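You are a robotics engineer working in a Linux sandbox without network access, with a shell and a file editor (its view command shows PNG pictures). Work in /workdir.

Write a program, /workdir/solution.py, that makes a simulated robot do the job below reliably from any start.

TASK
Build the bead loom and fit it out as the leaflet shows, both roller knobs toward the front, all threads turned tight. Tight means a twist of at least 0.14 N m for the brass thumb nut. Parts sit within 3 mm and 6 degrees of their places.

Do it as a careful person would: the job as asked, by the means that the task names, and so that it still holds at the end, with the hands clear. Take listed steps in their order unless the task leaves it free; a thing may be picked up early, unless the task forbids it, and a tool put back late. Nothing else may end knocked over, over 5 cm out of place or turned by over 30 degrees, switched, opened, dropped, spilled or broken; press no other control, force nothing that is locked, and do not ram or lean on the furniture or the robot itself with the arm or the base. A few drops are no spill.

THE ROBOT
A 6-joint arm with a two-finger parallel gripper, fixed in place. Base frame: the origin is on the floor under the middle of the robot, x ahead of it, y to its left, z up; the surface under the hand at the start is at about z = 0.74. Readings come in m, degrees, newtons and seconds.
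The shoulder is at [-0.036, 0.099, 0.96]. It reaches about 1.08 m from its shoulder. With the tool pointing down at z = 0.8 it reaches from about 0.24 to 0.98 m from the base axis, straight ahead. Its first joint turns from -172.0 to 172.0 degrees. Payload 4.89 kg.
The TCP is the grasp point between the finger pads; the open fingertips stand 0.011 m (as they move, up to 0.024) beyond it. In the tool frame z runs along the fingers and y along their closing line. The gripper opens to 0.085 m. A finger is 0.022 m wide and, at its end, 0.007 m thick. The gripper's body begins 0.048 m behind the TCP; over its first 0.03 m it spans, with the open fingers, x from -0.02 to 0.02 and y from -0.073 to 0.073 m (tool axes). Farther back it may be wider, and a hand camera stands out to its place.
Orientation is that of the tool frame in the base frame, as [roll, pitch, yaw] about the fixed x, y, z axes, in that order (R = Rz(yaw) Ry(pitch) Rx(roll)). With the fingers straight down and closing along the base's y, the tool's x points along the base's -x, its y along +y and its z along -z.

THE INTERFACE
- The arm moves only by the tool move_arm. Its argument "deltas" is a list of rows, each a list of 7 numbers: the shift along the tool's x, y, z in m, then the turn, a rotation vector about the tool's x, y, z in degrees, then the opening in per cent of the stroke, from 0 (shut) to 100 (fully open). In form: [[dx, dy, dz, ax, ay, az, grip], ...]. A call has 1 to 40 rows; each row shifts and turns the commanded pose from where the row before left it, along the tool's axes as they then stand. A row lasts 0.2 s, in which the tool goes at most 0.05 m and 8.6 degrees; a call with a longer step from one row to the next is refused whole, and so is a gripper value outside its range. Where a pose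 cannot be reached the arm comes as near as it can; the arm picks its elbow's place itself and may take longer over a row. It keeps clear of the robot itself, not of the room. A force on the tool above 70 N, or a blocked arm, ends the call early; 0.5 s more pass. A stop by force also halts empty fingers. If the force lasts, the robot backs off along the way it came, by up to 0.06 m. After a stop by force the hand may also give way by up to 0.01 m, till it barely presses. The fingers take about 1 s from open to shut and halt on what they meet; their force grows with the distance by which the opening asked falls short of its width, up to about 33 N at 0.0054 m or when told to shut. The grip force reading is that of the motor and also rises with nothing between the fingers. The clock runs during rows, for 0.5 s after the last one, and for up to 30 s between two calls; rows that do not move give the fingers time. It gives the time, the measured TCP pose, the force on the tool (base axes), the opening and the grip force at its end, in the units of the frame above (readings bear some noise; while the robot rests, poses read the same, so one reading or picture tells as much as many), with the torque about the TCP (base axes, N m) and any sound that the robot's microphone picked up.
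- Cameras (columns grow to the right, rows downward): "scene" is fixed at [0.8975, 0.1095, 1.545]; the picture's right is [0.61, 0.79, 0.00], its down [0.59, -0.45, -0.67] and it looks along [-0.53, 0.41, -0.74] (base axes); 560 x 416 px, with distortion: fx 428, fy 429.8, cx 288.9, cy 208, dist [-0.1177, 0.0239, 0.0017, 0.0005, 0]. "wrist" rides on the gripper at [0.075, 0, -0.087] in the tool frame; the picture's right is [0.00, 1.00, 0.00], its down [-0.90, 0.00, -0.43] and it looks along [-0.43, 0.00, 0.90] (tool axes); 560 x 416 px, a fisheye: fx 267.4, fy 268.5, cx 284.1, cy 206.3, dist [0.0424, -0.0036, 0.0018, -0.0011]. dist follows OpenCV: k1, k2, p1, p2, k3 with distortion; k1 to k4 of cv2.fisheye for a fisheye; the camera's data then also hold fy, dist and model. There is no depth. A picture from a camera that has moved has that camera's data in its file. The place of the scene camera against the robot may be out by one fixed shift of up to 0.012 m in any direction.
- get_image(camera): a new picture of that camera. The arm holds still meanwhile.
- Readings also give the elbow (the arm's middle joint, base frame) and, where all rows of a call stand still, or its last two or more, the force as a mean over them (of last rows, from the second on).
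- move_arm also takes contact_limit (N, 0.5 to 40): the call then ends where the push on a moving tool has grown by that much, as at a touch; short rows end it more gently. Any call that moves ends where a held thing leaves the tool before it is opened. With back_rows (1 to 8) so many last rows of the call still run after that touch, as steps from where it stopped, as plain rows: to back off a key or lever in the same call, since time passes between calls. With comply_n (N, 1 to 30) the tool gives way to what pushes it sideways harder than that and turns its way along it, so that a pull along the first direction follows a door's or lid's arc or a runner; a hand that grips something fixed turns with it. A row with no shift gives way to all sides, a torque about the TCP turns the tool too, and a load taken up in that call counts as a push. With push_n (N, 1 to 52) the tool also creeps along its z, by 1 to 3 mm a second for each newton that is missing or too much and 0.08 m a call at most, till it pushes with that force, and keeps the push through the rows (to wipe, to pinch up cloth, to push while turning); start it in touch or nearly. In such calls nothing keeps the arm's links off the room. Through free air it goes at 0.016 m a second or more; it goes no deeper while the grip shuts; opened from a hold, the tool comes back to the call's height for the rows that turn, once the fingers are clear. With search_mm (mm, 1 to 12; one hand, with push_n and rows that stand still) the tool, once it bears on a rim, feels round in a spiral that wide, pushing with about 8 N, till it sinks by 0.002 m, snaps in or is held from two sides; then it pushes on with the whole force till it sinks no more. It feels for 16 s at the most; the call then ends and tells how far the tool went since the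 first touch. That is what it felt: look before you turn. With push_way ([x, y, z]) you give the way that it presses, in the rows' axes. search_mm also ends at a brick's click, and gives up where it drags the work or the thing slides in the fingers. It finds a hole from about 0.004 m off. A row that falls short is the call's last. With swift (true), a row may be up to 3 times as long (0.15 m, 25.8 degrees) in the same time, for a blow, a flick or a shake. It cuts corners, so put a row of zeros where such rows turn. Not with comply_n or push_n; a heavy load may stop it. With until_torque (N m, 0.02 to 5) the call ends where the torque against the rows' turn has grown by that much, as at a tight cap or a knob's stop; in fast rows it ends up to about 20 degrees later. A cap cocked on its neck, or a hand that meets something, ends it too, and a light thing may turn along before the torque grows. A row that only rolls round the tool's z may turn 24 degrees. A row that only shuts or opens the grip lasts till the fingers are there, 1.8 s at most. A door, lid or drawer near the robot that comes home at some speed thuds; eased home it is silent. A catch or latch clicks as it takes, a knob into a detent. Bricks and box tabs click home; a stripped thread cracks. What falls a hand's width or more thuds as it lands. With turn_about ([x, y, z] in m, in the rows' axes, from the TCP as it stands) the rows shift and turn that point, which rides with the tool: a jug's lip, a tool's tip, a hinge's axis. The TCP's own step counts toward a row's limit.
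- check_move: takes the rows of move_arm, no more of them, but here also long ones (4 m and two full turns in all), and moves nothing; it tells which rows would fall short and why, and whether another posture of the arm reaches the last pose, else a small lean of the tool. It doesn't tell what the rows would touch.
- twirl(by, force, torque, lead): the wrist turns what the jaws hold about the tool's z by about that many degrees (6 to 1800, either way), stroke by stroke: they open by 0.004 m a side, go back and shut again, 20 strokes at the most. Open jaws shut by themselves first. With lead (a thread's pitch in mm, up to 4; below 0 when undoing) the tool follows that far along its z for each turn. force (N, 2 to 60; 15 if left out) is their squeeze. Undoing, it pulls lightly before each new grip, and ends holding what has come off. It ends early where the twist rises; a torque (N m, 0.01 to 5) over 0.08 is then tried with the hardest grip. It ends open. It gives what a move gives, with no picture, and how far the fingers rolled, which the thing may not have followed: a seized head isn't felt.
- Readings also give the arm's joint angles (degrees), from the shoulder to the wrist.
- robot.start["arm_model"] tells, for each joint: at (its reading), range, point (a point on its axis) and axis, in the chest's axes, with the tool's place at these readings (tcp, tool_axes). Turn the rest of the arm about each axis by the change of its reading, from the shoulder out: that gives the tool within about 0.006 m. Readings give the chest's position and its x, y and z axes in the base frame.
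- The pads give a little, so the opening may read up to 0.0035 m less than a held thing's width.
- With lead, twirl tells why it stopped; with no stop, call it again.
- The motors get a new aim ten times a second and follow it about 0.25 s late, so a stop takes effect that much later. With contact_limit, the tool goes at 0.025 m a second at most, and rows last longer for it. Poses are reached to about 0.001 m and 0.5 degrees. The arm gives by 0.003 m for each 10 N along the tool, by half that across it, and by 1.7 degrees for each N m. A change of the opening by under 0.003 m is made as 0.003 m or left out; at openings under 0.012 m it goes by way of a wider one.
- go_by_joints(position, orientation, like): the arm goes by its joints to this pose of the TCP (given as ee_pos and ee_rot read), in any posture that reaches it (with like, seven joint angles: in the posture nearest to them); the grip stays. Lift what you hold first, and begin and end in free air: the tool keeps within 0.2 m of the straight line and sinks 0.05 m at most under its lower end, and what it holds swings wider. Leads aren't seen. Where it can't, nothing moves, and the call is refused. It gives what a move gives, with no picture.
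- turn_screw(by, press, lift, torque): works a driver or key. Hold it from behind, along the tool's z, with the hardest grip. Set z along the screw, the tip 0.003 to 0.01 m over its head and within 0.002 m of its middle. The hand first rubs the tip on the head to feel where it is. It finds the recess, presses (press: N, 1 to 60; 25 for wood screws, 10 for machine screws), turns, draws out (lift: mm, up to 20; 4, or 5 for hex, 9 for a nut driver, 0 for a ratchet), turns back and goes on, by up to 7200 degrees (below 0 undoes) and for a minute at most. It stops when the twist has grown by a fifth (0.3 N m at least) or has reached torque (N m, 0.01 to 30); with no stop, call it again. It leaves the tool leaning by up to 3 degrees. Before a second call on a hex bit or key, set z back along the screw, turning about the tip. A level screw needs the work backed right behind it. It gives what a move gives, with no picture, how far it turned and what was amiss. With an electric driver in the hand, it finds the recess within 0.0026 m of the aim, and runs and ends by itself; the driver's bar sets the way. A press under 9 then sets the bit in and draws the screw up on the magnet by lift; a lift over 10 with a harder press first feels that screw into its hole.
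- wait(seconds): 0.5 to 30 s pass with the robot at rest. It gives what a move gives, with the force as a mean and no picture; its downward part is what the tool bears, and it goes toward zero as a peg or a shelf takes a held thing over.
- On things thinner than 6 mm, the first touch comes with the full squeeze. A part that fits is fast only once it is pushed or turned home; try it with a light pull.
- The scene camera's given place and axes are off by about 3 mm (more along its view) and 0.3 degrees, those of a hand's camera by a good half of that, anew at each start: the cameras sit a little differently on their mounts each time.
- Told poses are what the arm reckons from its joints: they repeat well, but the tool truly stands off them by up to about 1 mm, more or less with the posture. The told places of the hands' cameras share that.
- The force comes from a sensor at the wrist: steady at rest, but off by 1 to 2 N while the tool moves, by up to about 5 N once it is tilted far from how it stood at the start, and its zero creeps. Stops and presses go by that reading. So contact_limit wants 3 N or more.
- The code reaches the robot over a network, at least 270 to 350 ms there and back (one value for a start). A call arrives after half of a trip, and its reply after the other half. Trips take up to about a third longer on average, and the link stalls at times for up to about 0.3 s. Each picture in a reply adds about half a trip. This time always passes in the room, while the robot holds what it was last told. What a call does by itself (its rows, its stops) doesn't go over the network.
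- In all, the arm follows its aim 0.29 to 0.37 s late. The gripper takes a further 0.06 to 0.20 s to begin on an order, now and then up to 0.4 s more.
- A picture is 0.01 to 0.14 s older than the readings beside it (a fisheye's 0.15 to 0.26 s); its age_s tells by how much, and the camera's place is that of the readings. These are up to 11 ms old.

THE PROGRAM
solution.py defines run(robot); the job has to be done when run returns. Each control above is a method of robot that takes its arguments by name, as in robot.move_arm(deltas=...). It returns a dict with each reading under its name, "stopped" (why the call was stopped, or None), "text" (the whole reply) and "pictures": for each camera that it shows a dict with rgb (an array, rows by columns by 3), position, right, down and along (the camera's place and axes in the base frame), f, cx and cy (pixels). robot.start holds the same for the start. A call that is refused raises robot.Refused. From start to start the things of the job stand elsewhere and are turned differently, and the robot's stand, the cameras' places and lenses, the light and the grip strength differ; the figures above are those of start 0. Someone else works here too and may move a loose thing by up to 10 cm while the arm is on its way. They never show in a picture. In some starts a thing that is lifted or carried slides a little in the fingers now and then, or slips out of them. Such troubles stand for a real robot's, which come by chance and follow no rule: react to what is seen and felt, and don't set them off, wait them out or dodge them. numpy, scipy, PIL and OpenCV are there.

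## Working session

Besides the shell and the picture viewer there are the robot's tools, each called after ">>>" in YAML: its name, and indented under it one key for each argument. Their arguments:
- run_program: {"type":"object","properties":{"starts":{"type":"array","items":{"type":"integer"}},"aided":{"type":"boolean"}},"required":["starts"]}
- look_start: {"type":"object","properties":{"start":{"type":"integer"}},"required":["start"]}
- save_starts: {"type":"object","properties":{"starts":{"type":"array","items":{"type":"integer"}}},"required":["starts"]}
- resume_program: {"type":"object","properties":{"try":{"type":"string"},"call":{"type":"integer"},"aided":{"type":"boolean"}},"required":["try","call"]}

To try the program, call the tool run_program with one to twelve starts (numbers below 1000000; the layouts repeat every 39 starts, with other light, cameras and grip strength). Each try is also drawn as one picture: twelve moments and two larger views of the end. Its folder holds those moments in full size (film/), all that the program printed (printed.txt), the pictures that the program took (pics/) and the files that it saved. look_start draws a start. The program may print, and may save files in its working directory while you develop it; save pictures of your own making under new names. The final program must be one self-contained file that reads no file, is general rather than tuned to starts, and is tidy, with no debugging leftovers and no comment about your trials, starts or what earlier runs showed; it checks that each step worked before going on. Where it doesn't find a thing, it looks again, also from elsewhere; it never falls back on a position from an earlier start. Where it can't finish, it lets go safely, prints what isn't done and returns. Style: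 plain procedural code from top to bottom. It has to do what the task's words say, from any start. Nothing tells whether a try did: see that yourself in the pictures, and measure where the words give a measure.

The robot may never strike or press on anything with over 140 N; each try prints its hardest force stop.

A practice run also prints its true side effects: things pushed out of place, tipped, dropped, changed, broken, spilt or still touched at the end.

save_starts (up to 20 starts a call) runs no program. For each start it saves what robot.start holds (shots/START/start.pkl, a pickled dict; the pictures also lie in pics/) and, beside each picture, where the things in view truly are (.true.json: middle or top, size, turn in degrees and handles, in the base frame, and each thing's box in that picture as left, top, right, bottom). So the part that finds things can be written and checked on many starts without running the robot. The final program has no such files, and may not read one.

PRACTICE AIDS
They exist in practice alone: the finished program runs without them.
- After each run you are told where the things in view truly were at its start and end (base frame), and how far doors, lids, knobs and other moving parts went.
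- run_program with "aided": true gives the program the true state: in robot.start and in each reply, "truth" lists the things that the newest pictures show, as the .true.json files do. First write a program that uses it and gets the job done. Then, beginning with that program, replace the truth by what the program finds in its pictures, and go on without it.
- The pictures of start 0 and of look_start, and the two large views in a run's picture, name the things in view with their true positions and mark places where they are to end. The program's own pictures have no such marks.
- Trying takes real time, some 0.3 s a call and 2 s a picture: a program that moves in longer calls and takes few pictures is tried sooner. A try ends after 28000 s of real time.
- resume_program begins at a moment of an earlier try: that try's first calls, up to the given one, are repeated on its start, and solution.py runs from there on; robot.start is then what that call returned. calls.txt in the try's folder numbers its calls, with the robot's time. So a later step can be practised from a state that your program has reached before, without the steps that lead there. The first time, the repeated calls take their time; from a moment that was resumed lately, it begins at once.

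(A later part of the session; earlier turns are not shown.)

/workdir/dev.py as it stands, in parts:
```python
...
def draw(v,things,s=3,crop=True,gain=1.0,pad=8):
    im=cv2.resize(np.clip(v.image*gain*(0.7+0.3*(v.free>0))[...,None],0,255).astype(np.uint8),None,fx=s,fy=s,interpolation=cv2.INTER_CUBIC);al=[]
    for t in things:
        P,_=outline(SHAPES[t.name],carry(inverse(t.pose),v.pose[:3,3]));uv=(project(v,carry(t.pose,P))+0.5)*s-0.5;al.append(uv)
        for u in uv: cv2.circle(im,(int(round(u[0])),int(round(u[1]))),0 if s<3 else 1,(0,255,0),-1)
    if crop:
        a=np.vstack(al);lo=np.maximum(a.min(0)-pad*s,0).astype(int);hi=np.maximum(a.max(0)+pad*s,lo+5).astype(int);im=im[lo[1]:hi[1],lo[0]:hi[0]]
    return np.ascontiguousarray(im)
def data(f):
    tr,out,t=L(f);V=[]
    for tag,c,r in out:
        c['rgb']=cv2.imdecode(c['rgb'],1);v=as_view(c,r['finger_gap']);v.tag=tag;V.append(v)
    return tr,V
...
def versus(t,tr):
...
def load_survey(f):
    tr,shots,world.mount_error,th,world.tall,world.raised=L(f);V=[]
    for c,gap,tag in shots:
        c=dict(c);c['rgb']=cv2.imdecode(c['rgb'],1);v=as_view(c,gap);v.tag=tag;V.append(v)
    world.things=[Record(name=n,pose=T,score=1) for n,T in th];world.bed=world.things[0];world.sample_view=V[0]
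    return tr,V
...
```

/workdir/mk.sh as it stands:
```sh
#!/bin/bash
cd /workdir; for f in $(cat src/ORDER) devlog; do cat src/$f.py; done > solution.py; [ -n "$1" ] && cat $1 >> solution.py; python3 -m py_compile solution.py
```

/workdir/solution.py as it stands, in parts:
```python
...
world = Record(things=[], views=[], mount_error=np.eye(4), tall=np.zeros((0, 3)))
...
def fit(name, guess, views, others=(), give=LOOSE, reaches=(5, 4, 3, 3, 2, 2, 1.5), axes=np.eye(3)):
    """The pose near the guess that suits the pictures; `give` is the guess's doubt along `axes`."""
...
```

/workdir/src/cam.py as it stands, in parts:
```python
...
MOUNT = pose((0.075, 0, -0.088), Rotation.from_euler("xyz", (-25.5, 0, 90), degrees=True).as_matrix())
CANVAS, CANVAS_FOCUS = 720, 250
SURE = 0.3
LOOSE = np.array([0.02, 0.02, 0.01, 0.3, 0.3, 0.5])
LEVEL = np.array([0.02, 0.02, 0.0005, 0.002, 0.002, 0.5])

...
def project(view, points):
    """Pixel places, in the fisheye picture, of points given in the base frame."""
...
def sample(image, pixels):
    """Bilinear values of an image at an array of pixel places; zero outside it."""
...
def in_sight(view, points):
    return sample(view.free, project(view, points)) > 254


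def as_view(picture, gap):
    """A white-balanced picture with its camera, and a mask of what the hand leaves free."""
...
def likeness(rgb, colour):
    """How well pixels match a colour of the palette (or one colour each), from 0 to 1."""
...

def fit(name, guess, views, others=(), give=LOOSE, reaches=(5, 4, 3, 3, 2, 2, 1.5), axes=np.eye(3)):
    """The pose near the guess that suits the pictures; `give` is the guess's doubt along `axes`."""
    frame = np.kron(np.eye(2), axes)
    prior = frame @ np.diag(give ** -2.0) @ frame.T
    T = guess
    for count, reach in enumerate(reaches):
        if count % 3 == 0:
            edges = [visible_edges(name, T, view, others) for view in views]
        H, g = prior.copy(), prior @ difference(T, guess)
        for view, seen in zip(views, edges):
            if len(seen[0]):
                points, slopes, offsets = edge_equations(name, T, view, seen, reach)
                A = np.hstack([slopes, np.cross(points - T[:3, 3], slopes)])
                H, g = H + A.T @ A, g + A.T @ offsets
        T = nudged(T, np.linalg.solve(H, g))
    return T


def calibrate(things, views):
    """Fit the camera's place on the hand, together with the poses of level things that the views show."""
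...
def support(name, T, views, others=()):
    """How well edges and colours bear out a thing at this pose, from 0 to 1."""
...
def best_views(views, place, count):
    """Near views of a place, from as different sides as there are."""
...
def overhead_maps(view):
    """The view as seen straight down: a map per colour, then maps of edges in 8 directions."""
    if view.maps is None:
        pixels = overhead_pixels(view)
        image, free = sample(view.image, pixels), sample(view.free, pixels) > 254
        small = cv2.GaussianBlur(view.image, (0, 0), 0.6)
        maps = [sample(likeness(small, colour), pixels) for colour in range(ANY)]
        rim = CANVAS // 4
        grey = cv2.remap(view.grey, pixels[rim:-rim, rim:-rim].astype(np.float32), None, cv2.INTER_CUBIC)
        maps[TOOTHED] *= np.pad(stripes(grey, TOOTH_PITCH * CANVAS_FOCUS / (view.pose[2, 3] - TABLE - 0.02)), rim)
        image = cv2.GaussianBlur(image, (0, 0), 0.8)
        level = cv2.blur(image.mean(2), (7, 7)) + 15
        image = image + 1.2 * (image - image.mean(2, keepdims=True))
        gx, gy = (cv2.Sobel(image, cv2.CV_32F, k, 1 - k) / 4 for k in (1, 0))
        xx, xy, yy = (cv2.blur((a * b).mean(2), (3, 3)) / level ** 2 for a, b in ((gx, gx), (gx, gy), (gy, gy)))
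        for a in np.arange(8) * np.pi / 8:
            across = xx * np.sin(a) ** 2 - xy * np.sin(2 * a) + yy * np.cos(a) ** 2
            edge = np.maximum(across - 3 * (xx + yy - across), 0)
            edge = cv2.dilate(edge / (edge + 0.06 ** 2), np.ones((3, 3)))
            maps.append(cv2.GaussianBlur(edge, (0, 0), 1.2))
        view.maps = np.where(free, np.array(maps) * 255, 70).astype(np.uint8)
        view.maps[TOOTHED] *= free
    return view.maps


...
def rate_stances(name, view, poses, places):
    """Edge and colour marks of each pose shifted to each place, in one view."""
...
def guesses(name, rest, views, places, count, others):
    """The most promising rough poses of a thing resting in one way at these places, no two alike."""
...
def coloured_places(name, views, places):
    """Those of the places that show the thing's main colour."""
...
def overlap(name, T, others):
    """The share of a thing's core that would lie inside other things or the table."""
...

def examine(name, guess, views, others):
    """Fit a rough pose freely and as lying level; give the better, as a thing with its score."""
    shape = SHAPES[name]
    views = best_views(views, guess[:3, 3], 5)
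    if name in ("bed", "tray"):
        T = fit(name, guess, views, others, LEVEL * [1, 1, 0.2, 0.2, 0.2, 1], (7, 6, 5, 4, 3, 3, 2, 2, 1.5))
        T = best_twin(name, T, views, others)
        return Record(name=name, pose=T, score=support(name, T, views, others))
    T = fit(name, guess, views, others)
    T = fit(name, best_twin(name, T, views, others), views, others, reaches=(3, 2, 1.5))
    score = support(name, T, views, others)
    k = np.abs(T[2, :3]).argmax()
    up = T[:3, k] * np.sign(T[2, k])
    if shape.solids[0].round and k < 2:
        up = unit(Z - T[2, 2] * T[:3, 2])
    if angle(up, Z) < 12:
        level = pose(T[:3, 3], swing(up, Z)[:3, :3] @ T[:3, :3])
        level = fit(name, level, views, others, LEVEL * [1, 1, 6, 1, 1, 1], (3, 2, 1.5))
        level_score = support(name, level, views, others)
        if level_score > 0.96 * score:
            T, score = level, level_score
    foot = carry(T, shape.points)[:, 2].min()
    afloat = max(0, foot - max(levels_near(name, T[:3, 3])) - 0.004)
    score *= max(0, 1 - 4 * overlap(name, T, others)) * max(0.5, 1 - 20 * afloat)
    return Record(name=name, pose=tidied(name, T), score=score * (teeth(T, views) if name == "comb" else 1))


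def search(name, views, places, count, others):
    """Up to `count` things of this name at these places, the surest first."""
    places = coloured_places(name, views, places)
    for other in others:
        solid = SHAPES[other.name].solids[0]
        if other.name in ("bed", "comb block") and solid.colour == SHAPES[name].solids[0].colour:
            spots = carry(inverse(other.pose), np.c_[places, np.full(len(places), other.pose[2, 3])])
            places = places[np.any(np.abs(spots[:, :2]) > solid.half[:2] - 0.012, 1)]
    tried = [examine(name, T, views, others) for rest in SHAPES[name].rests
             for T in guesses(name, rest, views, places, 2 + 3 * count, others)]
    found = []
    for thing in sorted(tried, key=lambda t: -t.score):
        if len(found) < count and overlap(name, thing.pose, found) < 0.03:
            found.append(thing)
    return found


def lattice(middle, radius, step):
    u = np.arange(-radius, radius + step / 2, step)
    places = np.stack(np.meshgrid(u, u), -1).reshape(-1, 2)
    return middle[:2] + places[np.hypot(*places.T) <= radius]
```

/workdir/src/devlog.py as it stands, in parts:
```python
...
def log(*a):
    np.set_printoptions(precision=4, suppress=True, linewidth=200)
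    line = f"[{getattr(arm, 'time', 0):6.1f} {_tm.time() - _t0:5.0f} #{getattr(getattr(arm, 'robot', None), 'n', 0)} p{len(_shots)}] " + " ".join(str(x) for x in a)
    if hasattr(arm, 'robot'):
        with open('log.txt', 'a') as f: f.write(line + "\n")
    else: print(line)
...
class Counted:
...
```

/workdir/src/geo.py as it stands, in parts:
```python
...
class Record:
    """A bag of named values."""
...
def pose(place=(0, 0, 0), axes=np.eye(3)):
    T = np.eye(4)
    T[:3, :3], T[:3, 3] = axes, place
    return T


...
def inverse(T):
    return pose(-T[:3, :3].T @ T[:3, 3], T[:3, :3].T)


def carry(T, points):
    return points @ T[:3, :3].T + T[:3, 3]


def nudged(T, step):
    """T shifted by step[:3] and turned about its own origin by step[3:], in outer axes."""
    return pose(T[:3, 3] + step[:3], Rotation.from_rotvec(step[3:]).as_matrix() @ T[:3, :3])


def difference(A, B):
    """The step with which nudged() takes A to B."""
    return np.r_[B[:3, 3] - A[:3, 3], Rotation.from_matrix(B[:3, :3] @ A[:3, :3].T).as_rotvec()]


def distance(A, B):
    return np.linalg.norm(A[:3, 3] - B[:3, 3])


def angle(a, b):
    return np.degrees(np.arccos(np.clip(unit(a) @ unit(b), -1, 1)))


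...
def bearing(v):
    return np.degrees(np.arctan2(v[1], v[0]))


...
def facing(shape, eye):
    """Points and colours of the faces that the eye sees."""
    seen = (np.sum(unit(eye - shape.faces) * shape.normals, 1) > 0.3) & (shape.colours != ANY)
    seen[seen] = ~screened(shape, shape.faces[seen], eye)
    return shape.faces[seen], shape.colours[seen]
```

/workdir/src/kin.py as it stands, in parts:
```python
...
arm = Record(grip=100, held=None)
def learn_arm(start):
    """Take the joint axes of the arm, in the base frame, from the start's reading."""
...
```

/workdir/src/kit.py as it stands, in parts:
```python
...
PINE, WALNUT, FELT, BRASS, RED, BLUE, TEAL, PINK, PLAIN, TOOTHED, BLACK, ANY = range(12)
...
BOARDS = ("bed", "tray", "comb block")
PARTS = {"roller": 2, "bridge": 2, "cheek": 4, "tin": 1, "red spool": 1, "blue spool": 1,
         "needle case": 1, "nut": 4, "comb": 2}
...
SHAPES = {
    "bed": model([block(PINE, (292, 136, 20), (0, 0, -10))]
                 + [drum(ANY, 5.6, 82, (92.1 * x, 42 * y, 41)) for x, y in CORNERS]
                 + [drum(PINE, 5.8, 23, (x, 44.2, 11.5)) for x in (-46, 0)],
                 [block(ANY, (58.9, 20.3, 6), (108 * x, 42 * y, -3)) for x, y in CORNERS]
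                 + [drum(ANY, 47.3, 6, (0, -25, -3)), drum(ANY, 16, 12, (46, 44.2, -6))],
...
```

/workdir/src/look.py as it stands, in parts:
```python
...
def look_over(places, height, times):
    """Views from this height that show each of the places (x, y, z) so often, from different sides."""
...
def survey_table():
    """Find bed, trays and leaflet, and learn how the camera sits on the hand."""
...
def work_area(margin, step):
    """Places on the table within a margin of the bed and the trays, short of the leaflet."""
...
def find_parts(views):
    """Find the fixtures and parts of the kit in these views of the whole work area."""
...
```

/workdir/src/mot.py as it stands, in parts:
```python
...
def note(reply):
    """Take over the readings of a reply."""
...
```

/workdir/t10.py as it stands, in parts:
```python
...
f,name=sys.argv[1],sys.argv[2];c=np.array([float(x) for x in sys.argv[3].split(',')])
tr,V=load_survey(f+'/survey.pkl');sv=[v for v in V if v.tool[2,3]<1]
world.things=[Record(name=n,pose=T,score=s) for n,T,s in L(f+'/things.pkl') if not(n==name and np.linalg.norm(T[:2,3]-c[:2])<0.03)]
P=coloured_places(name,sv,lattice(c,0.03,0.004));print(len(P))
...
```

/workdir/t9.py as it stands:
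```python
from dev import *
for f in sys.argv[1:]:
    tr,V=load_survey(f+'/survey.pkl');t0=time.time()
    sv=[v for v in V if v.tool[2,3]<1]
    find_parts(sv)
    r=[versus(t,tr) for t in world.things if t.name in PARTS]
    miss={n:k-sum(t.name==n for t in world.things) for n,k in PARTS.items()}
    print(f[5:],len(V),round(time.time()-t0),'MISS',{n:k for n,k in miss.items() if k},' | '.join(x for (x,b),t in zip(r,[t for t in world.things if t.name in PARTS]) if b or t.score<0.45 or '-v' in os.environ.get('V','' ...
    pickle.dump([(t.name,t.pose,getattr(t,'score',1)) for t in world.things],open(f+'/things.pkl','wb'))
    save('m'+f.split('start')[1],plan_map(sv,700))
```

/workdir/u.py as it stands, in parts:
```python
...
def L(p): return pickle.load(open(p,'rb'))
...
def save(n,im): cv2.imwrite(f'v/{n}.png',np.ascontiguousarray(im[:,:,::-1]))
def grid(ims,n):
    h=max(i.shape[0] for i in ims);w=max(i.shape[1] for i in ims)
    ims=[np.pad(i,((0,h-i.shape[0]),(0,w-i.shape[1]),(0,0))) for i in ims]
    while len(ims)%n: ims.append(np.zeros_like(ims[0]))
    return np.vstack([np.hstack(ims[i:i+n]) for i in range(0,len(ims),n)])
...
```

View /workdir/v/a.png

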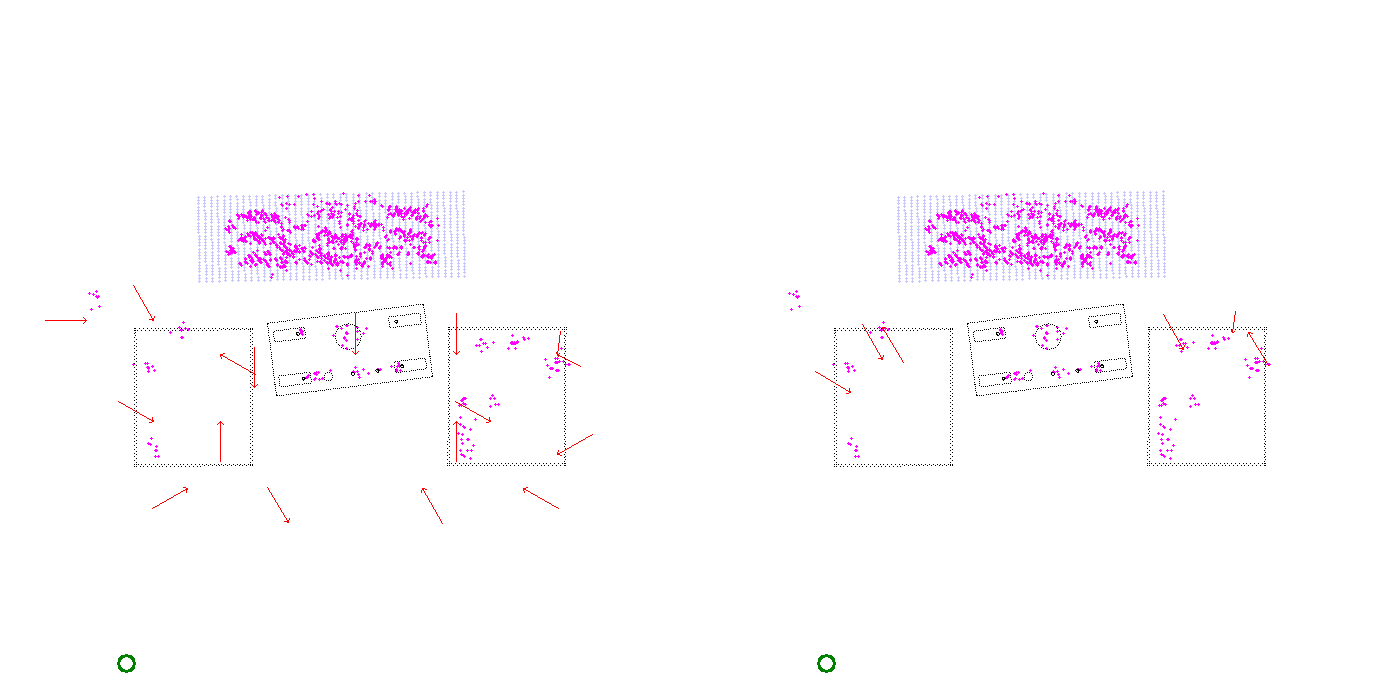

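```bash
cd /workdir; cat > t12.py <<'E'
from dev import *
f,name=sys.argv[1],sys.argv[2];count=PARTS[name]
tr,V=load_survey(f+'/survey.pkl');sv=[v for v in V if v.tool[2,3]<1]
al=[Record(name=n,pose=T,score=s) for n,T,s in L(f+'/things.pkl')];order=list(PARTS)
world.things=[t for t in al if t.name not in order[order.index(name):]]
P=coloured_places(name,sv,work_area(0.11,0.004)[:,:2]);print(len(P))
for r in SHAPES[name].rests:
  for T in guesses(name,r,sv,P,2+3*count,world.things):
    e=examine(name,T,sv,world.things);bv=best_views(sv,e.pose[:3,3],5)
    m=np.mean([rate_stances(name,v,np.array([pose(T[:3,3]*Z,T[:3,:3])]),T[None,:2,3]) for v in bv[:4]],0).ravel()
    print(T[:3,3],round(bearing(T[:3,0])),m,'->',versus(e,tr)[0],e.pose[:3,3],round(bearing(e.pose[:3,0])),round(support(name,e.pose,bv,world.things),2),round(overlap(name,e.pose,world.things),2))
E
python3 t12.py runs/010_start14 bridge
```

```text
6025
[0.1852 0.3683 0.754 ] -16 [0.7535 0.7648] -> bridge 0.71 d0.7 [0.1859 0.3699 0.7547] -18 0.71 0.0
[0.0692 0.3843 0.746 ] 120 [0.7069 0.8008] -> **bridge 0.00 d5.4 t0/7 [0.0694 0.385  0.7477] 122 0.42 0.3
[0.0732 0.3843 0.754 ] 120 [0.6364 0.7391] -> bridge 0.30 d3.3 t4/7 yaw-3 [0.0708 0.3845 0.7507] 120 0.4 0.07
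[0.1892 0.3723 0.746 ] -16 [0.6812 0.7083] -> **bridge 0.12 d7.1 t5/0 [0.1898 0.3709 0.7481] -17 0.4 0.17
[0.0732 0.3923 0.746 ] 128 [0.5762 0.7169] -> **bridge 0.00 d8.7 t0/7 yaw3 [0.0731 0.39   0.7465] 126 0.34 0.32
[0.1932 0.3683 0.754 ] -16 [0.6136 0.6715] -> **bridge 0.45 d6.5 [0.1921 0.3679 0.7547] -18 0.45 0.0
[0.7332 0.4243 0.7629] -176 [0.4575 0.413 ] -> **bridge 0.00 d550.0 t3/0 yaw-156 [0.7333 0.4239 0.7611] -174 0.11 0.41
[0.7132 0.4243 0.7629] -8 [0.4469 0.384 ] -> **bridge 0.00 d529.9 yaw9 [0.713  0.4242 0.7633] -9 0.11 0.41
```

```bash
cd /workdir; cat > t13.py <<'E'
from dev import *
import dev,collections
rng=np.random.default_rng(0);res=collections.defaultdict(list)
sets={'a':(5,4,3,3,2,2,1.5),'b':(7,6,5,5,4,4,3,3,2,2,1.5),'c':(9,8,7,6,5,4,3,3,2,2,1.5),'d':(5,5,5,5,4,4,3,3,2,2,1.5),'e':(12,10,8,7,6,5,4,3,2,2,1.5)}
for s in sys.argv[1:]:
    world.mount_error,bed=L(f'runs/006_start{s}/cal.pkl')
    tr,V=data(f'runs/006_start{s}/data.pkl');th=pickle.loads(open(f'runs/006_start{s}/things.pkl','rb').read());world.things=th
    sv=[v for v in V if v.tag=='survey']
    for t in th[4:]:
        bv=best_views(sv,t.pose[:3,3],5);o=[x for x in th if x is not t]
        for k in range(3):
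            G=nudged(t.pose,rng.normal(size=6)*[.002,.002,.003,.08,.08,.06])
            for n,r in sets.items():
                T=fit(t.name,G,bv,o,reaches=r);res[t.name,n].append(distance(T,t.pose)<0.001)
for nm in PARTS: print(nm,[round(np.mean(res[nm,n]),2) for n in sets])
E
(python3 t2.py 5 8 13 > o1.txt 2>&1 & python3 t2.py 33 35 > o2.txt 2>&1; wait);  (python3 t13.py 5 8 13 > o1.txt 2>&1 & python3 t13.py 33 35 > o2.txt 2>&1; wait); paste o1.txt o2.txt | sed 's/np.float64//g'
```

```text
roller [(0.83), (1.0), (1.0), (1.0), (1.0)]	roller [(0.83), (1.0), (1.0), (0.92), (1.0)]
bridge [(0.67), (0.78), (0.89), (0.72), (0.94)]	bridge [(0.42), (0.75), (0.75), (0.75), (0.75)]
cheek [(0.86), (0.92), (0.92), (0.89), (0.92)]	cheek [(0.79), (0.96), (0.96), (0.96), (1.0)]
tin [(0.67), (1.0), (1.0), (0.89), (1.0)]	tin [(0.5), (1.0), (1.0), (1.0), (1.0)]
red spool [(0.89), (1.0), (1.0), (1.0), (1.0)]	red spool [(0.83), (1.0), (1.0), (1.0), (1.0)]
blue spool [(0.89), (1.0), (1.0), (0.89), (1.0)]	blue spool [(1.0), (1.0), (1.0), (1.0), (1.0)]
needle case [(0.22), (0.44), (0.44), (0.44), (0.67)]	needle case [(0.5), (1.0), (1.0), (1.0), (1.0)]
nut [(0.81), (0.83), (0.83), (0.86), (0.83)]	nut [(0.67), (0.75), (0.75), (0.67), (0.71)]
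comb [(0.67), (0.78), (0.78), (0.72), (0.89)]	comb [(0.67), (0.42), (0.33), (0.5), (0.58)]
```

```bash
cd /workdir; python3 - <<'E'
s=open('src/cam.py').read()
s=s.replace("give=LOOSE, reaches=(5, 4, 3, 3, 2, 2, 1.5), axes","give=LOOSE, reaches=WIDE, axes")
s=s.replace("SURE = 0.3\n","SURE = 0.3\nWIDE, NARROW = (11, 9, 8, 7, 6, 5, 4, 3, 2, 2, 1.5), (4, 3, 3, 2, 2, 1.5)\n")
s=s.replace("LEVEL * [1, 1, 0.2, 0.2, 0.2, 1], (7, 6, 5, 4, 3, 3, 2, 2, 1.5))","LEVEL * [1, 1, 0.2, 0.2, 0.2, 1], reaches)")
s=s.replace("def examine(name, guess, views, others):","def examine(name, guess, views, others, reaches=WIDE):")
s=s.replace("    T = fit(name, guess, views, others)\n","    T = fit(name, guess, views, others, LOOSE, reaches)\n")
s=s.replace('''def search(name''','''def polish(thing, views, others):
    """The best fit of a thing when it is begun anew from poses near its own."""
    jitter = np.random.default_rng(0).normal(size=(6, 6)) * [0.0015, 0.0015, 0.002, 0.1, 0.1, 0.05]
    for step, reaches in zip(jitter, [WIDE, NARROW, NARROW] * 2):
        again = examine(thing.name, nudged(thing.pose, step), views, others, reaches)
        thing = again if again.score > thing.score else thing
    return thing


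def search(name''')
s=s.replace('''    found = []
    for thing in sorted(tried, key=lambda t: -t.score):
        if len(found) < count and overlap(name, thing.pose, found) < 0.03:
            found.append(thing)
    return found
''','''    tried = distinct(tried)[:count + 2]
    return distinct([t if name in BOARDS else polish(t, views, others) for t in tried])[:count]
''')
s=s.replace('''def search(name''','''def distinct(things):
    """The things, the surest first, without those that share their space with a surer one."""
    kept = []
    for thing in sorted(things, key=lambda t: -t.score):
        if thing.score > 0.05 and overlap(thing.name, thing.pose, kept) < 0.03:
            kept.append(thing)
    return kept


def search(name''')
open('src/cam.py','w').write(s)
E
V=-v python3 t9.py runs/010_start14
cat > e4.py <<'E'


def run(robot):
    arm.robot = Counted(robot)
    learn_arm(robot.start)
    note(robot.start)
    try:
        near = survey_table()
        arm.tag = 'survey'
        views = look_over(work_area(0.1, 0.04), 0.91, 3)
        log('survey', len(views))
        boards = [(t.name, t.pose) for t in world.things]
        find_parts(near + views)
        for t in world.things:
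            tilt = angle(t.pose[:3, 2], Z)
            if t.name in PARTS and t.name != 'roller' and (t.name == 'comb' or 3 < tilt and t.name != 'cheek' or 3 < tilt < 87):
                arm.tag = (t.name, t.pose)
                look_over(t.pose[:3, 3] + 0.015 * np.array([0 * X, X, -X, Y, -Y]), 0.85, 4)
    finally:
        _pk.dump((robot.start.get('truth'), _shots, world.mount_error, [(t.name, t.pose) for t in world.things[:3]], world.tall, getattr(world, 'raised', None)), open('survey.pkl', 'wb'))
E
./mk.sh e4.py
```

```text
010_start14 29 41 MISS {} roller 0.66 d1.6 | roller 0.63 d1.3 | bridge 0.75 d0.8 t8/7 | bridge 0.71 d0.7 | cheek 0.78 d1.2 | cheek 0.75 d1.4 | cheek 0.73 d1.0 t90/90 | cheek 0.69 d1.0 t90/90 | tin 0.73 d1.5 | red spool 0.69 d1.7 | blue spool 0.58 d1.0 t90/90 | needle case 0.51 d1.2 | nut 0.62 z756 t0 | nut 0.57 z756 t0 | nut 0.56 d1.1 | nut 0.54 z750 t19 | comb 0.70 d0.4 | comb 0.68 d1.7 t14/14
```

```bash
cd /workdir; python3 - <<'E'
s=open('src/cam.py').read()
s=s.replace("CANVAS, CANVAS_FOCUS = 720, 250","CANVAS, CANVAS_FOCUS = 640, 250")
s=s.replace("rim = CANVAS // 4","rim = CANVAS // 5")
s=s.replace("        view.maps = np.where(free, np.array(maps) * 255, 70).astype(np.uint8)\n","        view.maps = np.array([np.where(free, 255 * m, 70).astype(np.uint8) for m in maps])\n")
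open('src/cam.py','w').write(s)
E
./mk.sh e4.py; cat /sys/fs/cgroup/memory.max; (for i in $(seq 1 120); do echo "$(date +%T) $(free -m | awk '/Mem/{print $3}') $(ps -eo rss,args | grep robot_link | grep -v grep | awk '{printf "%d ", $1/1024}')"; sleep 10; done > mon.txt 2>&1 &) ; sleep 1; cat mon.txt
```

```text
00:29:57 332 cat: /sys/fs/cgroup/memory.max: No such file or directory
```

>>> run_program:
  starts: [4,8,16,21,24,37]
  aided: true

```text
start 4: the program ran to its end; ended at 287 s after 110 calls; force stops 0; side effects: none; picture: runs/011_start4/film.png
truly, at the start (base frame, m): bead loom bed middle [0.427, 0.452, 0.791], turned -21.0 degrees; loom cheek middle [-0.012, 0.441, 0.749], turned -102.0 degrees; loom cheek middle [-0.022, 0.518, 0.752], turned 96.0 degrees; loom cheek middle [0.096, 0.447, 0.779], turned -37.0 degrees; loom cheek middle [0.165, 0.523, 0.779], turned 99.0 degrees; warp roller middle [0.641, 0.335, 0.76], turned 0.0 degrees; loom bridge middle [0.094, 0.285, 0.754], turned 38.0 degrees; warp comb middle [0.755, 0.335, 0.761], turned 0.0 degrees; warp roller middle [0.698, 0.335, 0.76], turned 0.0 degrees; loom bridge middle [0.187, 0.337, 0.754], turned 0.0 degrees; warp comb middle [0.842, 0.314, 0.743], turned 168.0 degrees; red thread spool middle [0.629, 0.517, 0.766], turned -18.0 degrees; blue thread spool middle [0.804, 0.391, 0.766], turned -99.0 degrees; yellow needle case middle [0.733, 0.495, 0.778], turned 0.0 degrees; seed bead tin middle [0.798, 0.504, 0.761], turned 81.0 degrees; brass thumb nut middle [0.749, 0.256, 0.749], turned 98.0 degrees
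truly, at the end (base frame, m): bead loom bed middle [0.427, 0.452, 0.791], turned -21.0 degrees; loom cheek middle [-0.012, 0.441, 0.749], turned -102.0 degrees; loom cheek middle [-0.022, 0.518, 0.752], turned 96.0 degrees; loom cheek middle [0.096, 0.447, 0.779], turned -37.0 degrees; loom cheek middle [0.165, 0.523, 0.779], turned 99.0 degrees; warp roller middle [0.641, 0.335, 0.76], turned 0.0 degrees; loom bridge middle [0.094, 0.285, 0.754], turned 38.0 degrees; warp comb middle [0.755, 0.335, 0.761], turned 0.0 degrees; warp roller middle [0.698, 0.335, 0.76], turned 0.0 degrees; loom bridge middle [0.187, 0.337, 0.754], turned 0.0 degrees; warp comb middle [0.842, 0.314, 0.743], turned 168.0 degrees; red thread spool middle [0.629, 0.517, 0.766], turned -18.0 degrees; blue thread spool middle [0.804, 0.391, 0.766], turned -99.0 degrees; yellow needle case middle [0.733, 0.495, 0.778], turned 0.0 degrees; seed bead tin middle [0.798, 0.504, 0.761], turned 81.0 degrees; brass thumb nut middle [0.749, 0.256, 0.749], turned 98.0 degrees

start 8: the program ran to its end; ended at 246 s after 98 calls; force stops 0; side effects: none; picture: runs/011_start8/film.png
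truly, at the start (base frame, m): bead loom bed middle [0.425, 0.465, 0.791], turned 0.0 degrees; loom cheek middle [-0.025, 0.433, 0.771], turned -103.0 degrees; loom cheek middle [0.069, 0.511, 0.779], turned -118.0 degrees; loom cheek middle [0.186, 0.452, 0.779], turned -179.0 degrees; loom cheek middle [0.165, 0.607, 0.749], turned 30.0 degrees; warp roller middle [0.64, 0.385, 0.76], turned 0.0 degrees; loom bridge middle [0.063, 0.382, 0.754], turned -54.0 degrees; warp comb middle [0.758, 0.298, 0.748], turned -90.0 degrees; warp roller middle [0.697, 0.385, 0.76], turned 0.0 degrees; loom bridge middle [0.194, 0.348, 0.754], turned 153.0 degrees; warp comb middle [0.842, 0.405, 0.747], turned -165.0 degrees; red thread spool middle [0.588, 0.523, 0.762], turned -84.0 degrees; blue thread spool middle [0.685, 0.567, 0.766], turned 67.0 degrees; yellow needle case middle [0.733, 0.545, 0.778], turned 0.0 degrees; seed bead tin middle [0.812, 0.563, 0.761], turned -65.0 degrees; brass thumb nut middle [0.747, 0.434, 0.755], turned -115.0 degrees
truly, at the end (base frame, m): bead loom bed middle [0.425, 0.465, 0.791], turned 0.0 degrees; loom cheek middle [-0.025, 0.433, 0.771], turned -103.0 degrees; loom cheek middle [0.069, 0.511, 0.779], turned -118.0 degrees; loom cheek middle [0.186, 0.452, 0.779], turned -179.0 degrees; loom cheek middle [0.165, 0.607, 0.749], turned 30.0 degrees; warp roller middle [0.64, 0.385, 0.76], turned 0.0 degrees; loom bridge middle [0.063, 0.382, 0.754], turned -54.0 degrees; warp comb middle [0.758, 0.298, 0.748], turned -90.0 degrees; warp roller middle [0.697, 0.385, 0.76], turned 0.0 degrees; loom bridge middle [0.194, 0.348, 0.754], turned 153.0 degrees; warp comb middle [0.842, 0.405, 0.747], turned -165.0 degrees; red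 thread spool middle [0.588, 0.523, 0.762], turned -84.0 degrees; blue thread spool middle [0.685, 0.567, 0.766], turned 67.0 degrees; yellow needle case middle [0.733, 0.545, 0.778], turned 0.0 degrees; seed bead tin middle [0.812, 0.563, 0.761], turned -65.0 degrees; brass thumb nut middle [0.747, 0.434, 0.755], turned -115.0 degrees

start 16: the program crashed; ended at 104 s after 31 calls; force stops 0; side effects: none; picture: runs/011_start16/film.png
truly, at the start (base frame, m): bead loom bed middle [0.577, 0.05, 0.791], turned -45.0 degrees; loom cheek middle [0.396, 0.424, 0.779], turned 14.0 degrees; loom cheek middle [0.436, 0.377, 0.779], turned -161.0 degrees; loom cheek middle [0.272, 0.235, 0.779], turned 178.0 degrees; loom cheek middle [0.348, 0.161, 0.779], turned 110.0 degrees; warp roller middle [0.69, -0.145, 0.76], turned -45.0 degrees; loom bridge middle [0.289, 0.332, 0.753], turned 22.0 degrees; warp comb middle [0.621, -0.148, 0.743], turned -148.0 degrees; warp roller middle [0.73, -0.185, 0.76], turned -45.0 degrees; loom bridge middle [0.425, 0.275, 0.754], turned 71.0 degrees; warp comb middle [0.706, -0.069, 0.751], turned 142.0 degrees; red thread spool middle [0.734, -0.024, 0.762], turned 42.0 degrees; blue thread spool middle [0.84, -0.069, 0.766], turned -44.0 degrees; yellow needle case middle [0.868, -0.098, 0.778], turned -45.0 degrees; seed bead tin middle [0.909, -0.139, 0.761], turned -45.0 degrees; brass thumb nut middle [0.725, -0.265, 0.755], turned 120.0 degrees
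truly, at the end (base frame, m): bead loom bed middle [0.577, 0.05, 0.791], turned -45.0 degrees; loom cheek middle [0.396, 0.424, 0.779], turned 14.0 degrees; loom cheek middle [0.436, 0.377, 0.779], turned -161.0 degrees; loom cheek middle [0.272, 0.235, 0.779], turned 178.0 degrees; loom cheek middle [0.348, 0.161, 0.779], turned 110.0 degrees; warp roller middle [0.69, -0.145, 0.76], turned -45.0 degrees; loom bridge middle [0.289, 0.332, 0.753], turned 22.0 degrees; warp comb middle [0.621, -0.148, 0.743], turned -148.0 degrees; warp roller middle [0.73, -0.185, 0.76], turned -45.0 degrees; loom bridge middle [0.425, 0.275, 0.754], turned 71.0 degrees; warp comb middle [0.706, -0.069, 0.751], turned 142.0 degrees; red thread spool middle [0.734, -0.024, 0.762], turned 42.0 degrees; blue thread spool middle [0.84, -0.069, 0.766], turned -44.0 degrees; yellow needle case middle [0.868, -0.098, 0.778], turned -45.0 degrees; seed bead tin middle [0.909, -0.139, 0.761], turned -45.0 degrees; brass thumb nut middle [0.725, -0.265, 0.755], turned 120.0 degrees
Traceback (most recent call last):
  File "solution.py", line 1182, in run
    near = survey_table()
  File "solution.py", line 1106, in survey_table
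    bed, views = find_bed()
                 ~~~~~~~~^^
  File "solution.py", line 1101, in find_bed
    raise Setback("the bed was not found")
<run_path>.Setback: the bed was not found

start 21: the program ran to its end; ended at 237 s after 96 calls; force stops 0; side effects: none; picture: runs/011_start21/film.png
truly, at the start (base frame, m): bead loom bed middle [0.373, 0.421, 0.791], turned -1.0 degrees; loom cheek middle [0.019, 0.451, 0.779], turned 31.0 degrees; loom cheek middle [0.033, 0.5, 0.779], turned -180.0 degrees; loom cheek middle [-0.068, 0.38, 0.749], turned -144.0 degrees; loom cheek middle [0.152, 0.524, 0.779], turned 48.0 degrees; warp roller middle [0.58, 0.326, 0.76], turned 0.0 degrees; loom bridge middle [0.033, 0.337, 0.754], turned -180.0 degrees; warp comb middle [0.782, 0.324, 0.747], turned 18.0 degrees; warp roller middle [0.637, 0.326, 0.76], turned 0.0 degrees; loom bridge middle [0.155, 0.255, 0.753], turned -131.0 degrees; warp comb middle [0.695, 0.263, 0.759], turned -44.0 degrees; red thread spool middle [0.553, 0.512, 0.766], turned -99.0 degrees; blue thread spool middle [0.621, 0.486, 0.766], turned 0.0 degrees; yellow needle case middle [0.672, 0.486, 0.778], turned 0.0 degrees; seed bead tin middle [0.777, 0.491, 0.758], turned 57.0 degrees; brass thumb nut middle [0.683, 0.423, 0.755], turned 22.0 degrees
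truly, at the end (base frame, m): bead loom bed middle [0.373, 0.421, 0.791], turned -1.0 degrees; loom cheek middle [0.019, 0.451, 0.779], turned 31.0 degrees; loom cheek middle [0.033, 0.5, 0.779], turned -180.0 degrees; loom cheek middle [-0.068, 0.38, 0.749], turned -144.0 degrees; loom cheek middle [0.152, 0.524, 0.779], turned 48.0 degrees; warp roller middle [0.58, 0.326, 0.76], turned 0.0 degrees; loom bridge middle [0.033, 0.337, 0.754], turned -180.0 degrees; warp comb middle [0.782, 0.324, 0.747], turned 18.0 degrees; warp roller middle [0.637, 0.326, 0.76], turned 0.0 degrees; loom bridge middle [0.155, 0.255, 0.753], turned -131.0 degrees; warp comb middle [0.695, 0.263, 0.759], turned -44.0 degrees; red thread spool middle [0.553, 0.512, 0.766], turned -99.0 degrees; blue thread spool middle [0.621, 0.486, 0.766], turned 0.0 degrees; yellow needle case middle [0.672, 0.486, 0.778], turned 0.0 degrees; seed bead tin middle [0.777, 0.491, 0.758], turned 57.0 degrees; brass thumb nut middle [0.683, 0.423, 0.755], turned 22.0 degrees

start 24: the program ran to its end; ended at 320 s after 129 calls; force stops 0; side effects: none; picture: runs/011_start24/film.png
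truly, at the start (base frame, m): bead loom bed middle [0.425, 0.565, 0.791], turned 0.0 degrees; loom cheek middle [0.124, 0.623, 0.779], turned -152.0 degrees; loom cheek middle [0.199, 0.611, 0.779], turned -58.0 degrees; loom cheek middle [0.075, 0.539, 0.779], turned 107.0 degrees; loom cheek middle [0.277, 0.598, 0.769], turned 89.0 degrees; warp roller middle [0.641, 0.485, 0.76], turned 0.0 degrees; loom bridge middle [0.033, 0.44, 0.754], turned 110.0 degrees; warp comb middle [0.822, 0.518, 0.759], turned -177.0 degrees; warp roller middle [0.698, 0.485, 0.76], turned 0.0 degrees; loom bridge middle [0.192, 0.506, 0.754], turned 66.0 degrees; warp comb middle [0.8, 0.485, 0.761], turned 0.0 degrees; red thread spool middle [0.669, 0.633, 0.766], turned 135.0 degrees; blue thread spool middle [0.729, 0.603, 0.766], turned -136.0 degrees; yellow needle case middle [0.733, 0.645, 0.778], turned 0.0 degrees; seed bead tin middle [0.818, 0.682, 0.759], turned 34.0 degrees; brass thumb nut middle [0.807, 0.406, 0.749], turned 169.0 degrees
truly, at the end (base frame, m): bead loom bed middle [0.425, 0.565, 0.791], turned 0.0 degrees; loom cheek middle [0.124, 0.623, 0.779], turned -152.0 degrees; loom cheek middle [0.199, 0.611, 0.779], turned -58.0 degrees; loom cheek middle [0.075, 0.539, 0.779], turned 107.0 degrees; loom cheek middle [0.277, 0.598, 0.769], turned 89.0 degrees; warp roller middle [0.641, 0.485, 0.76], turned 0.0 degrees; loom bridge middle [0.033, 0.44, 0.754], turned 110.0 degrees; warp comb middle [0.822, 0.518, 0.759], turned -177.0 degrees; warp roller middle [0.698, 0.485, 0.76], turned 0.0 degrees; loom bridge middle [0.192, 0.506, 0.754], turned 66.0 degrees; warp comb middle [0.8, 0.485, 0.761], turned 0.0 degrees; red thread spool middle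 [0.669, 0.633, 0.766], turned 135.0 degrees; blue thread spool middle [0.729, 0.603, 0.766], turned -136.0 degrees; yellow needle case middle [0.733, 0.645, 0.778], turned 0.0 degrees; seed bead tin middle [0.818, 0.682, 0.759], turned 34.0 degrees; brass thumb nut middle [0.807, 0.406, 0.749], turned 169.0 degrees

start 37: the program ran to its end; ended at 325 s after 126 calls; force stops 0; side effects: none; picture: runs/011_start37/film.png
truly, at the start (base frame, m): bead loom bed middle [0.476, 0.599, 0.791], turned 4.0 degrees; loom cheek middle [0.084, 0.62, 0.779], turned -144.0 degrees; loom cheek middle [0.238, 0.442, 0.779], turned 72.0 degrees; loom cheek middle [0.203, 0.585, 0.779], turned 121.0 degrees; loom cheek middle [0.262, 0.564, 0.779], turned 55.0 degrees; warp roller middle [0.69, 0.485, 0.76], turned 0.0 degrees; loom bridge middle [0.17, 0.424, 0.754], turned 0.0 degrees; warp comb middle [0.796, 0.543, 0.759], turned -39.0 degrees; warp roller middle [0.747, 0.485, 0.76], turned 0.0 degrees; loom bridge middle [0.11, 0.52, 0.754], turned 94.0 degrees; warp comb middle [0.86, 0.446, 0.759], turned -88.0 degrees; red thread spool middle [0.732, 0.7, 0.753], turned 179.0 degrees; blue thread spool middle [0.851, 0.379, 0.753], turned 3.0 degrees; yellow needle case middle [0.783, 0.645, 0.778], turned 0.0 degrees; seed bead tin middle [0.841, 0.682, 0.759], turned -177.0 degrees; brass thumb nut middle [0.646, 0.459, 0.749], turned -35.0 degrees
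truly, at the end (base frame, m): bead loom bed middle [0.476, 0.599, 0.791], turned 4.0 degrees; loom cheek middle [0.084, 0.62, 0.779], turned -144.0 degrees; loom cheek middle [0.238, 0.442, 0.779], turned 72.0 degrees; loom cheek middle [0.203, 0.585, 0.779], turned 121.0 degrees; loom cheek middle [0.262, 0.564, 0.779], turned 55.0 degrees; warp roller middle [0.69, 0.485, 0.76], turned 0.0 degrees; warp comb middle [0.796, 0.543, 0.759], turned -39.0 degrees; warp roller middle [0.747, 0.485, 0.76], turned 0.0 degrees; loom bridge middle [0.11, 0.52, 0.754], turned 94.0 degrees; warp comb middle [0.86, 0.446, 0.759], turned -88.0 degrees; red thread spool middle [0.732, 0.7, 0.753], turned 179.0 degrees; blue thread spool middle [0.851, 0.379, 0.753], turned 3.0 degrees; yellow needle case middle [0.783, 0.645, 0.778], turned 0.0 degrees; seed bead tin middle [0.841, 0.682, 0.759], turned -177.0 degrees; brass thumb nut middle [0.646, 0.459, 0.749], turned -35.0 degrees; brass thumb nut middle [0.884, 0.53, 0.749], turned -146.0 degrees
```

```bash
cd /workdir; awk 'NR%6==0' mon.txt; for d in runs/011_*; do echo $d; cat $d/log.txt | sed 's/np.float64//g'; cat $d/printed.txt | head; done
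```

```text
00:30:48 573 4 3 97 4 3 97 4 3 97 4 3 97 
00:31:48 1429 4 3 222 4 3 221 4 3 223 4 3 259 4 3 221 4 3 221 
00:32:48 2004 4 3 331 4 3 325 4 3 337 4 3 345 4 3 296 4 3 310 
00:33:48 2079 4 3 331 4 3 325 4 3 337 4 3 363 4 3 329 4 3 329 
00:34:48 2218 4 3 436 4 3 447 4 3 439 4 3 363 4 3 438 
00:35:49 2300 4 3 437 4 3 449 4 3 441 4 3 429 4 3 440 
00:36:49 2318 4 3 438 4 3 449 4 3 441 4 3 430 4 3 440 
00:37:49 2319 4 3 438 4 3 449 4 3 441 4 3 430 4 3 440 
00:38:50 2319 4 3 438 4 3 449 4 3 441 4 3 430 4 3 440 
00:39:50 2319 4 3 438 4 3 449 4 3 441 4 3 430 4 3 440 
00:40:51 1527 4 3 449 4 3 441 4 3 430 
00:41:51 1117 4 3 449 4 3 441 
00:42:51 336 
runs/011_start16
[  15.1    34 #6 p3] bed [((0.34), array([0.5745, 0.0511, 0.76  ]))]
[  32.5    65 #12 p6] bed [((0.36), array([0.5758, 0.0524, 0.7599]))]
[  53.0    98 #18 p9] bed [((0.32), array([0.5772, 0.0516, 0.7598]))]
[  76.3   139 #24 p12] bed [((0.32), array([0.5772, 0.0516, 0.7598]))]
[ 103.2   188 #31 p15] bed [((0.32), array([0.5772, 0.0516, 0.7598]))]
Traceback (most recent call last):
  File "solution.py", line 1182, in run
    near = survey_table()
  File "solution.py", line 1106, in survey_table
    bed, views = find_bed()
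                 ~~~~~~~~^^
runs/011_start21
[  13.9    31 #6 p3] bed [((0.56), array([0.3738, 0.4211, 0.7599]))]
[  36.9    77 #18 p9] trays [(0.45), (0.43)] raised 1939 1107
[  59.1   110 #26 p13] mount [-1.0338  0.3938 -2.1845 -2.3188  4.1692  3.0152] [0.373  0.4214 0.7598] -1.116908798454711
[ 116.3   212 #56 p28] survey 15
runs/011_start24
[  14.6    35 #6 p3] bed [((0.71), array([0.4242, 0.5651, 0.7599]))]
[  37.8    87 #18 p9] trays [(0.48), (0.44)] raised 2497 1107
[  60.5   120 #26 p13] mount [-1.8109 -0.006   0.1003 -0.5902  3.6967  1.4422] [0.4249 0.565  0.7599] 0.1577769222934407
[ 116.1   221 #56 p28] survey 15
runs/011_start37
[  12.8    31 #6 p3] bed [((0.58), array([0.4751, 0.5989, 0.76  ]))]
[  36.6    87 #18 p9] trays [(0.49), (0.45)] raised 1400 1107
[  58.7   120 #26 p13] mount [ 1.4719  0.2155 -3.0342 -0.8447 -1.543   0.4378] [0.4756 0.5995 0.7598] 4.020231287496637
[ 124.3   239 #58 p29] survey 16
runs/011_start4
[  14.7    36 #6 p3] bed [((0.44), array([0.4288, 0.452 , 0.76  ]))]
[  32.6    73 #12 p6] bed [((0.46), array([0.4298, 0.4521, 0.7599]))]
[  65.7   131 #25 p12] trays [(0.51), (0.41)] raised 3995 1107
[  88.9   170 #33 p16] mount [ 1.6453 -1.1893  0.2607 -1.079   2.0722  2.8191] [0.4271 0.4516 0.7601] -21.157607273719048
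[ 145.3   272 #61 p30] survey 14
runs/011_start8
[  13.9    34 #6 p3] bed [((0.49), array([0.4229, 0.4656, 0.7599]))]
[  37.8    91 #18 p9] trays [(0.48), (0.41)] raised 1415 1134
[  60.1   124 #26 p13] mount [-0.6955  0.8847 -6.5146 -5.3128 -1.8937 -1.1363] [0.4247 0.4653 0.7599] 0.0016331170276229583
[ 120.7   235 #57 p28] survey 15
```

```bash
cd /workdir; cat > t3.py <<'E'
from dev import *
tr,shots,*_=L('runs/011_start16/survey.pkl');V=[]
for c,gap,tag in shots[:6]:
    c=dict(c);c['rgb']=cv2.imdecode(c['rgb'],1);V.append(as_view(c,gap))
b=search('bed',V,lattice(np.array([.577,.05]),0.05,0.008),1,[])[0];print(versus(b,tr)[0],[round(support('bed',b.pose,[v]),2) for v in V])
calibrate([b],V);print(difference(np.eye(4),world.mount_error)*1e3,[round(support('bed',b.pose,[v]),2) for v in V],versus(b,tr)[0])
for v in V[:3]:
    p,w=facing(SHAPES['bed'],carry(inverse(b.pose),v.pose[:3,3]));p=carry(b.pose,p);p=p[in_sight(v,p)]
    if len(p): rgb=sample(v.image,project(v,p));l=np.log(np.median(rgb,0));print(np.median(rgb,0),bearing([l[0]-l[1],l[2]-l[1]]),np.hypot(l[0]-l[1],l[2]-l[1]),likeness(rgb,PINE).mean())
save('a',grid([draw(v,[b],1,False) for v in V[:3]],3))
E
python3 t3.py; (python3 t9.py runs/011_start{4,8,21} > o1.txt 2>&1 & python3 t9.py runs/011_start{24,37} > o2.txt 2>&1; wait); cat o1.txt o2.txt
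```

```text
bed 0.36 d2.6 [np.float64(0.37), np.float64(0.22), np.float64(0.37), np.float64(0.4), np.float64(0.25), np.float64(0.42)]
[ 3.0555  1.4975 -0.8962 -2.8048  2.2213  0.6669] [np.float64(0.65), np.float64(0.59), np.float64(0.62), np.float64(0.6), np.float64(0.7), np.float64(0.55)] bed 0.36 d1.1
[166.5628 138.8396 103.6448] -58.088467 0.34440014 0.9382916
[160.6497 133.3914  99.0047] -58.048122 0.35135296 0.94935477
[158.0187 131.1944  97.346 ] -58.059734 0.3516474 0.95040023
011_start4 54 67 MISS {} 
011_start8 48 72 MISS {} **comb 0.56 d1.5 t84/111
011_start21 48 60 MISS {'comb': 1} 
011_start24 64 86 MISS {} 
011_start37 61 76 MISS {} nut 0.44 z752 t90
```

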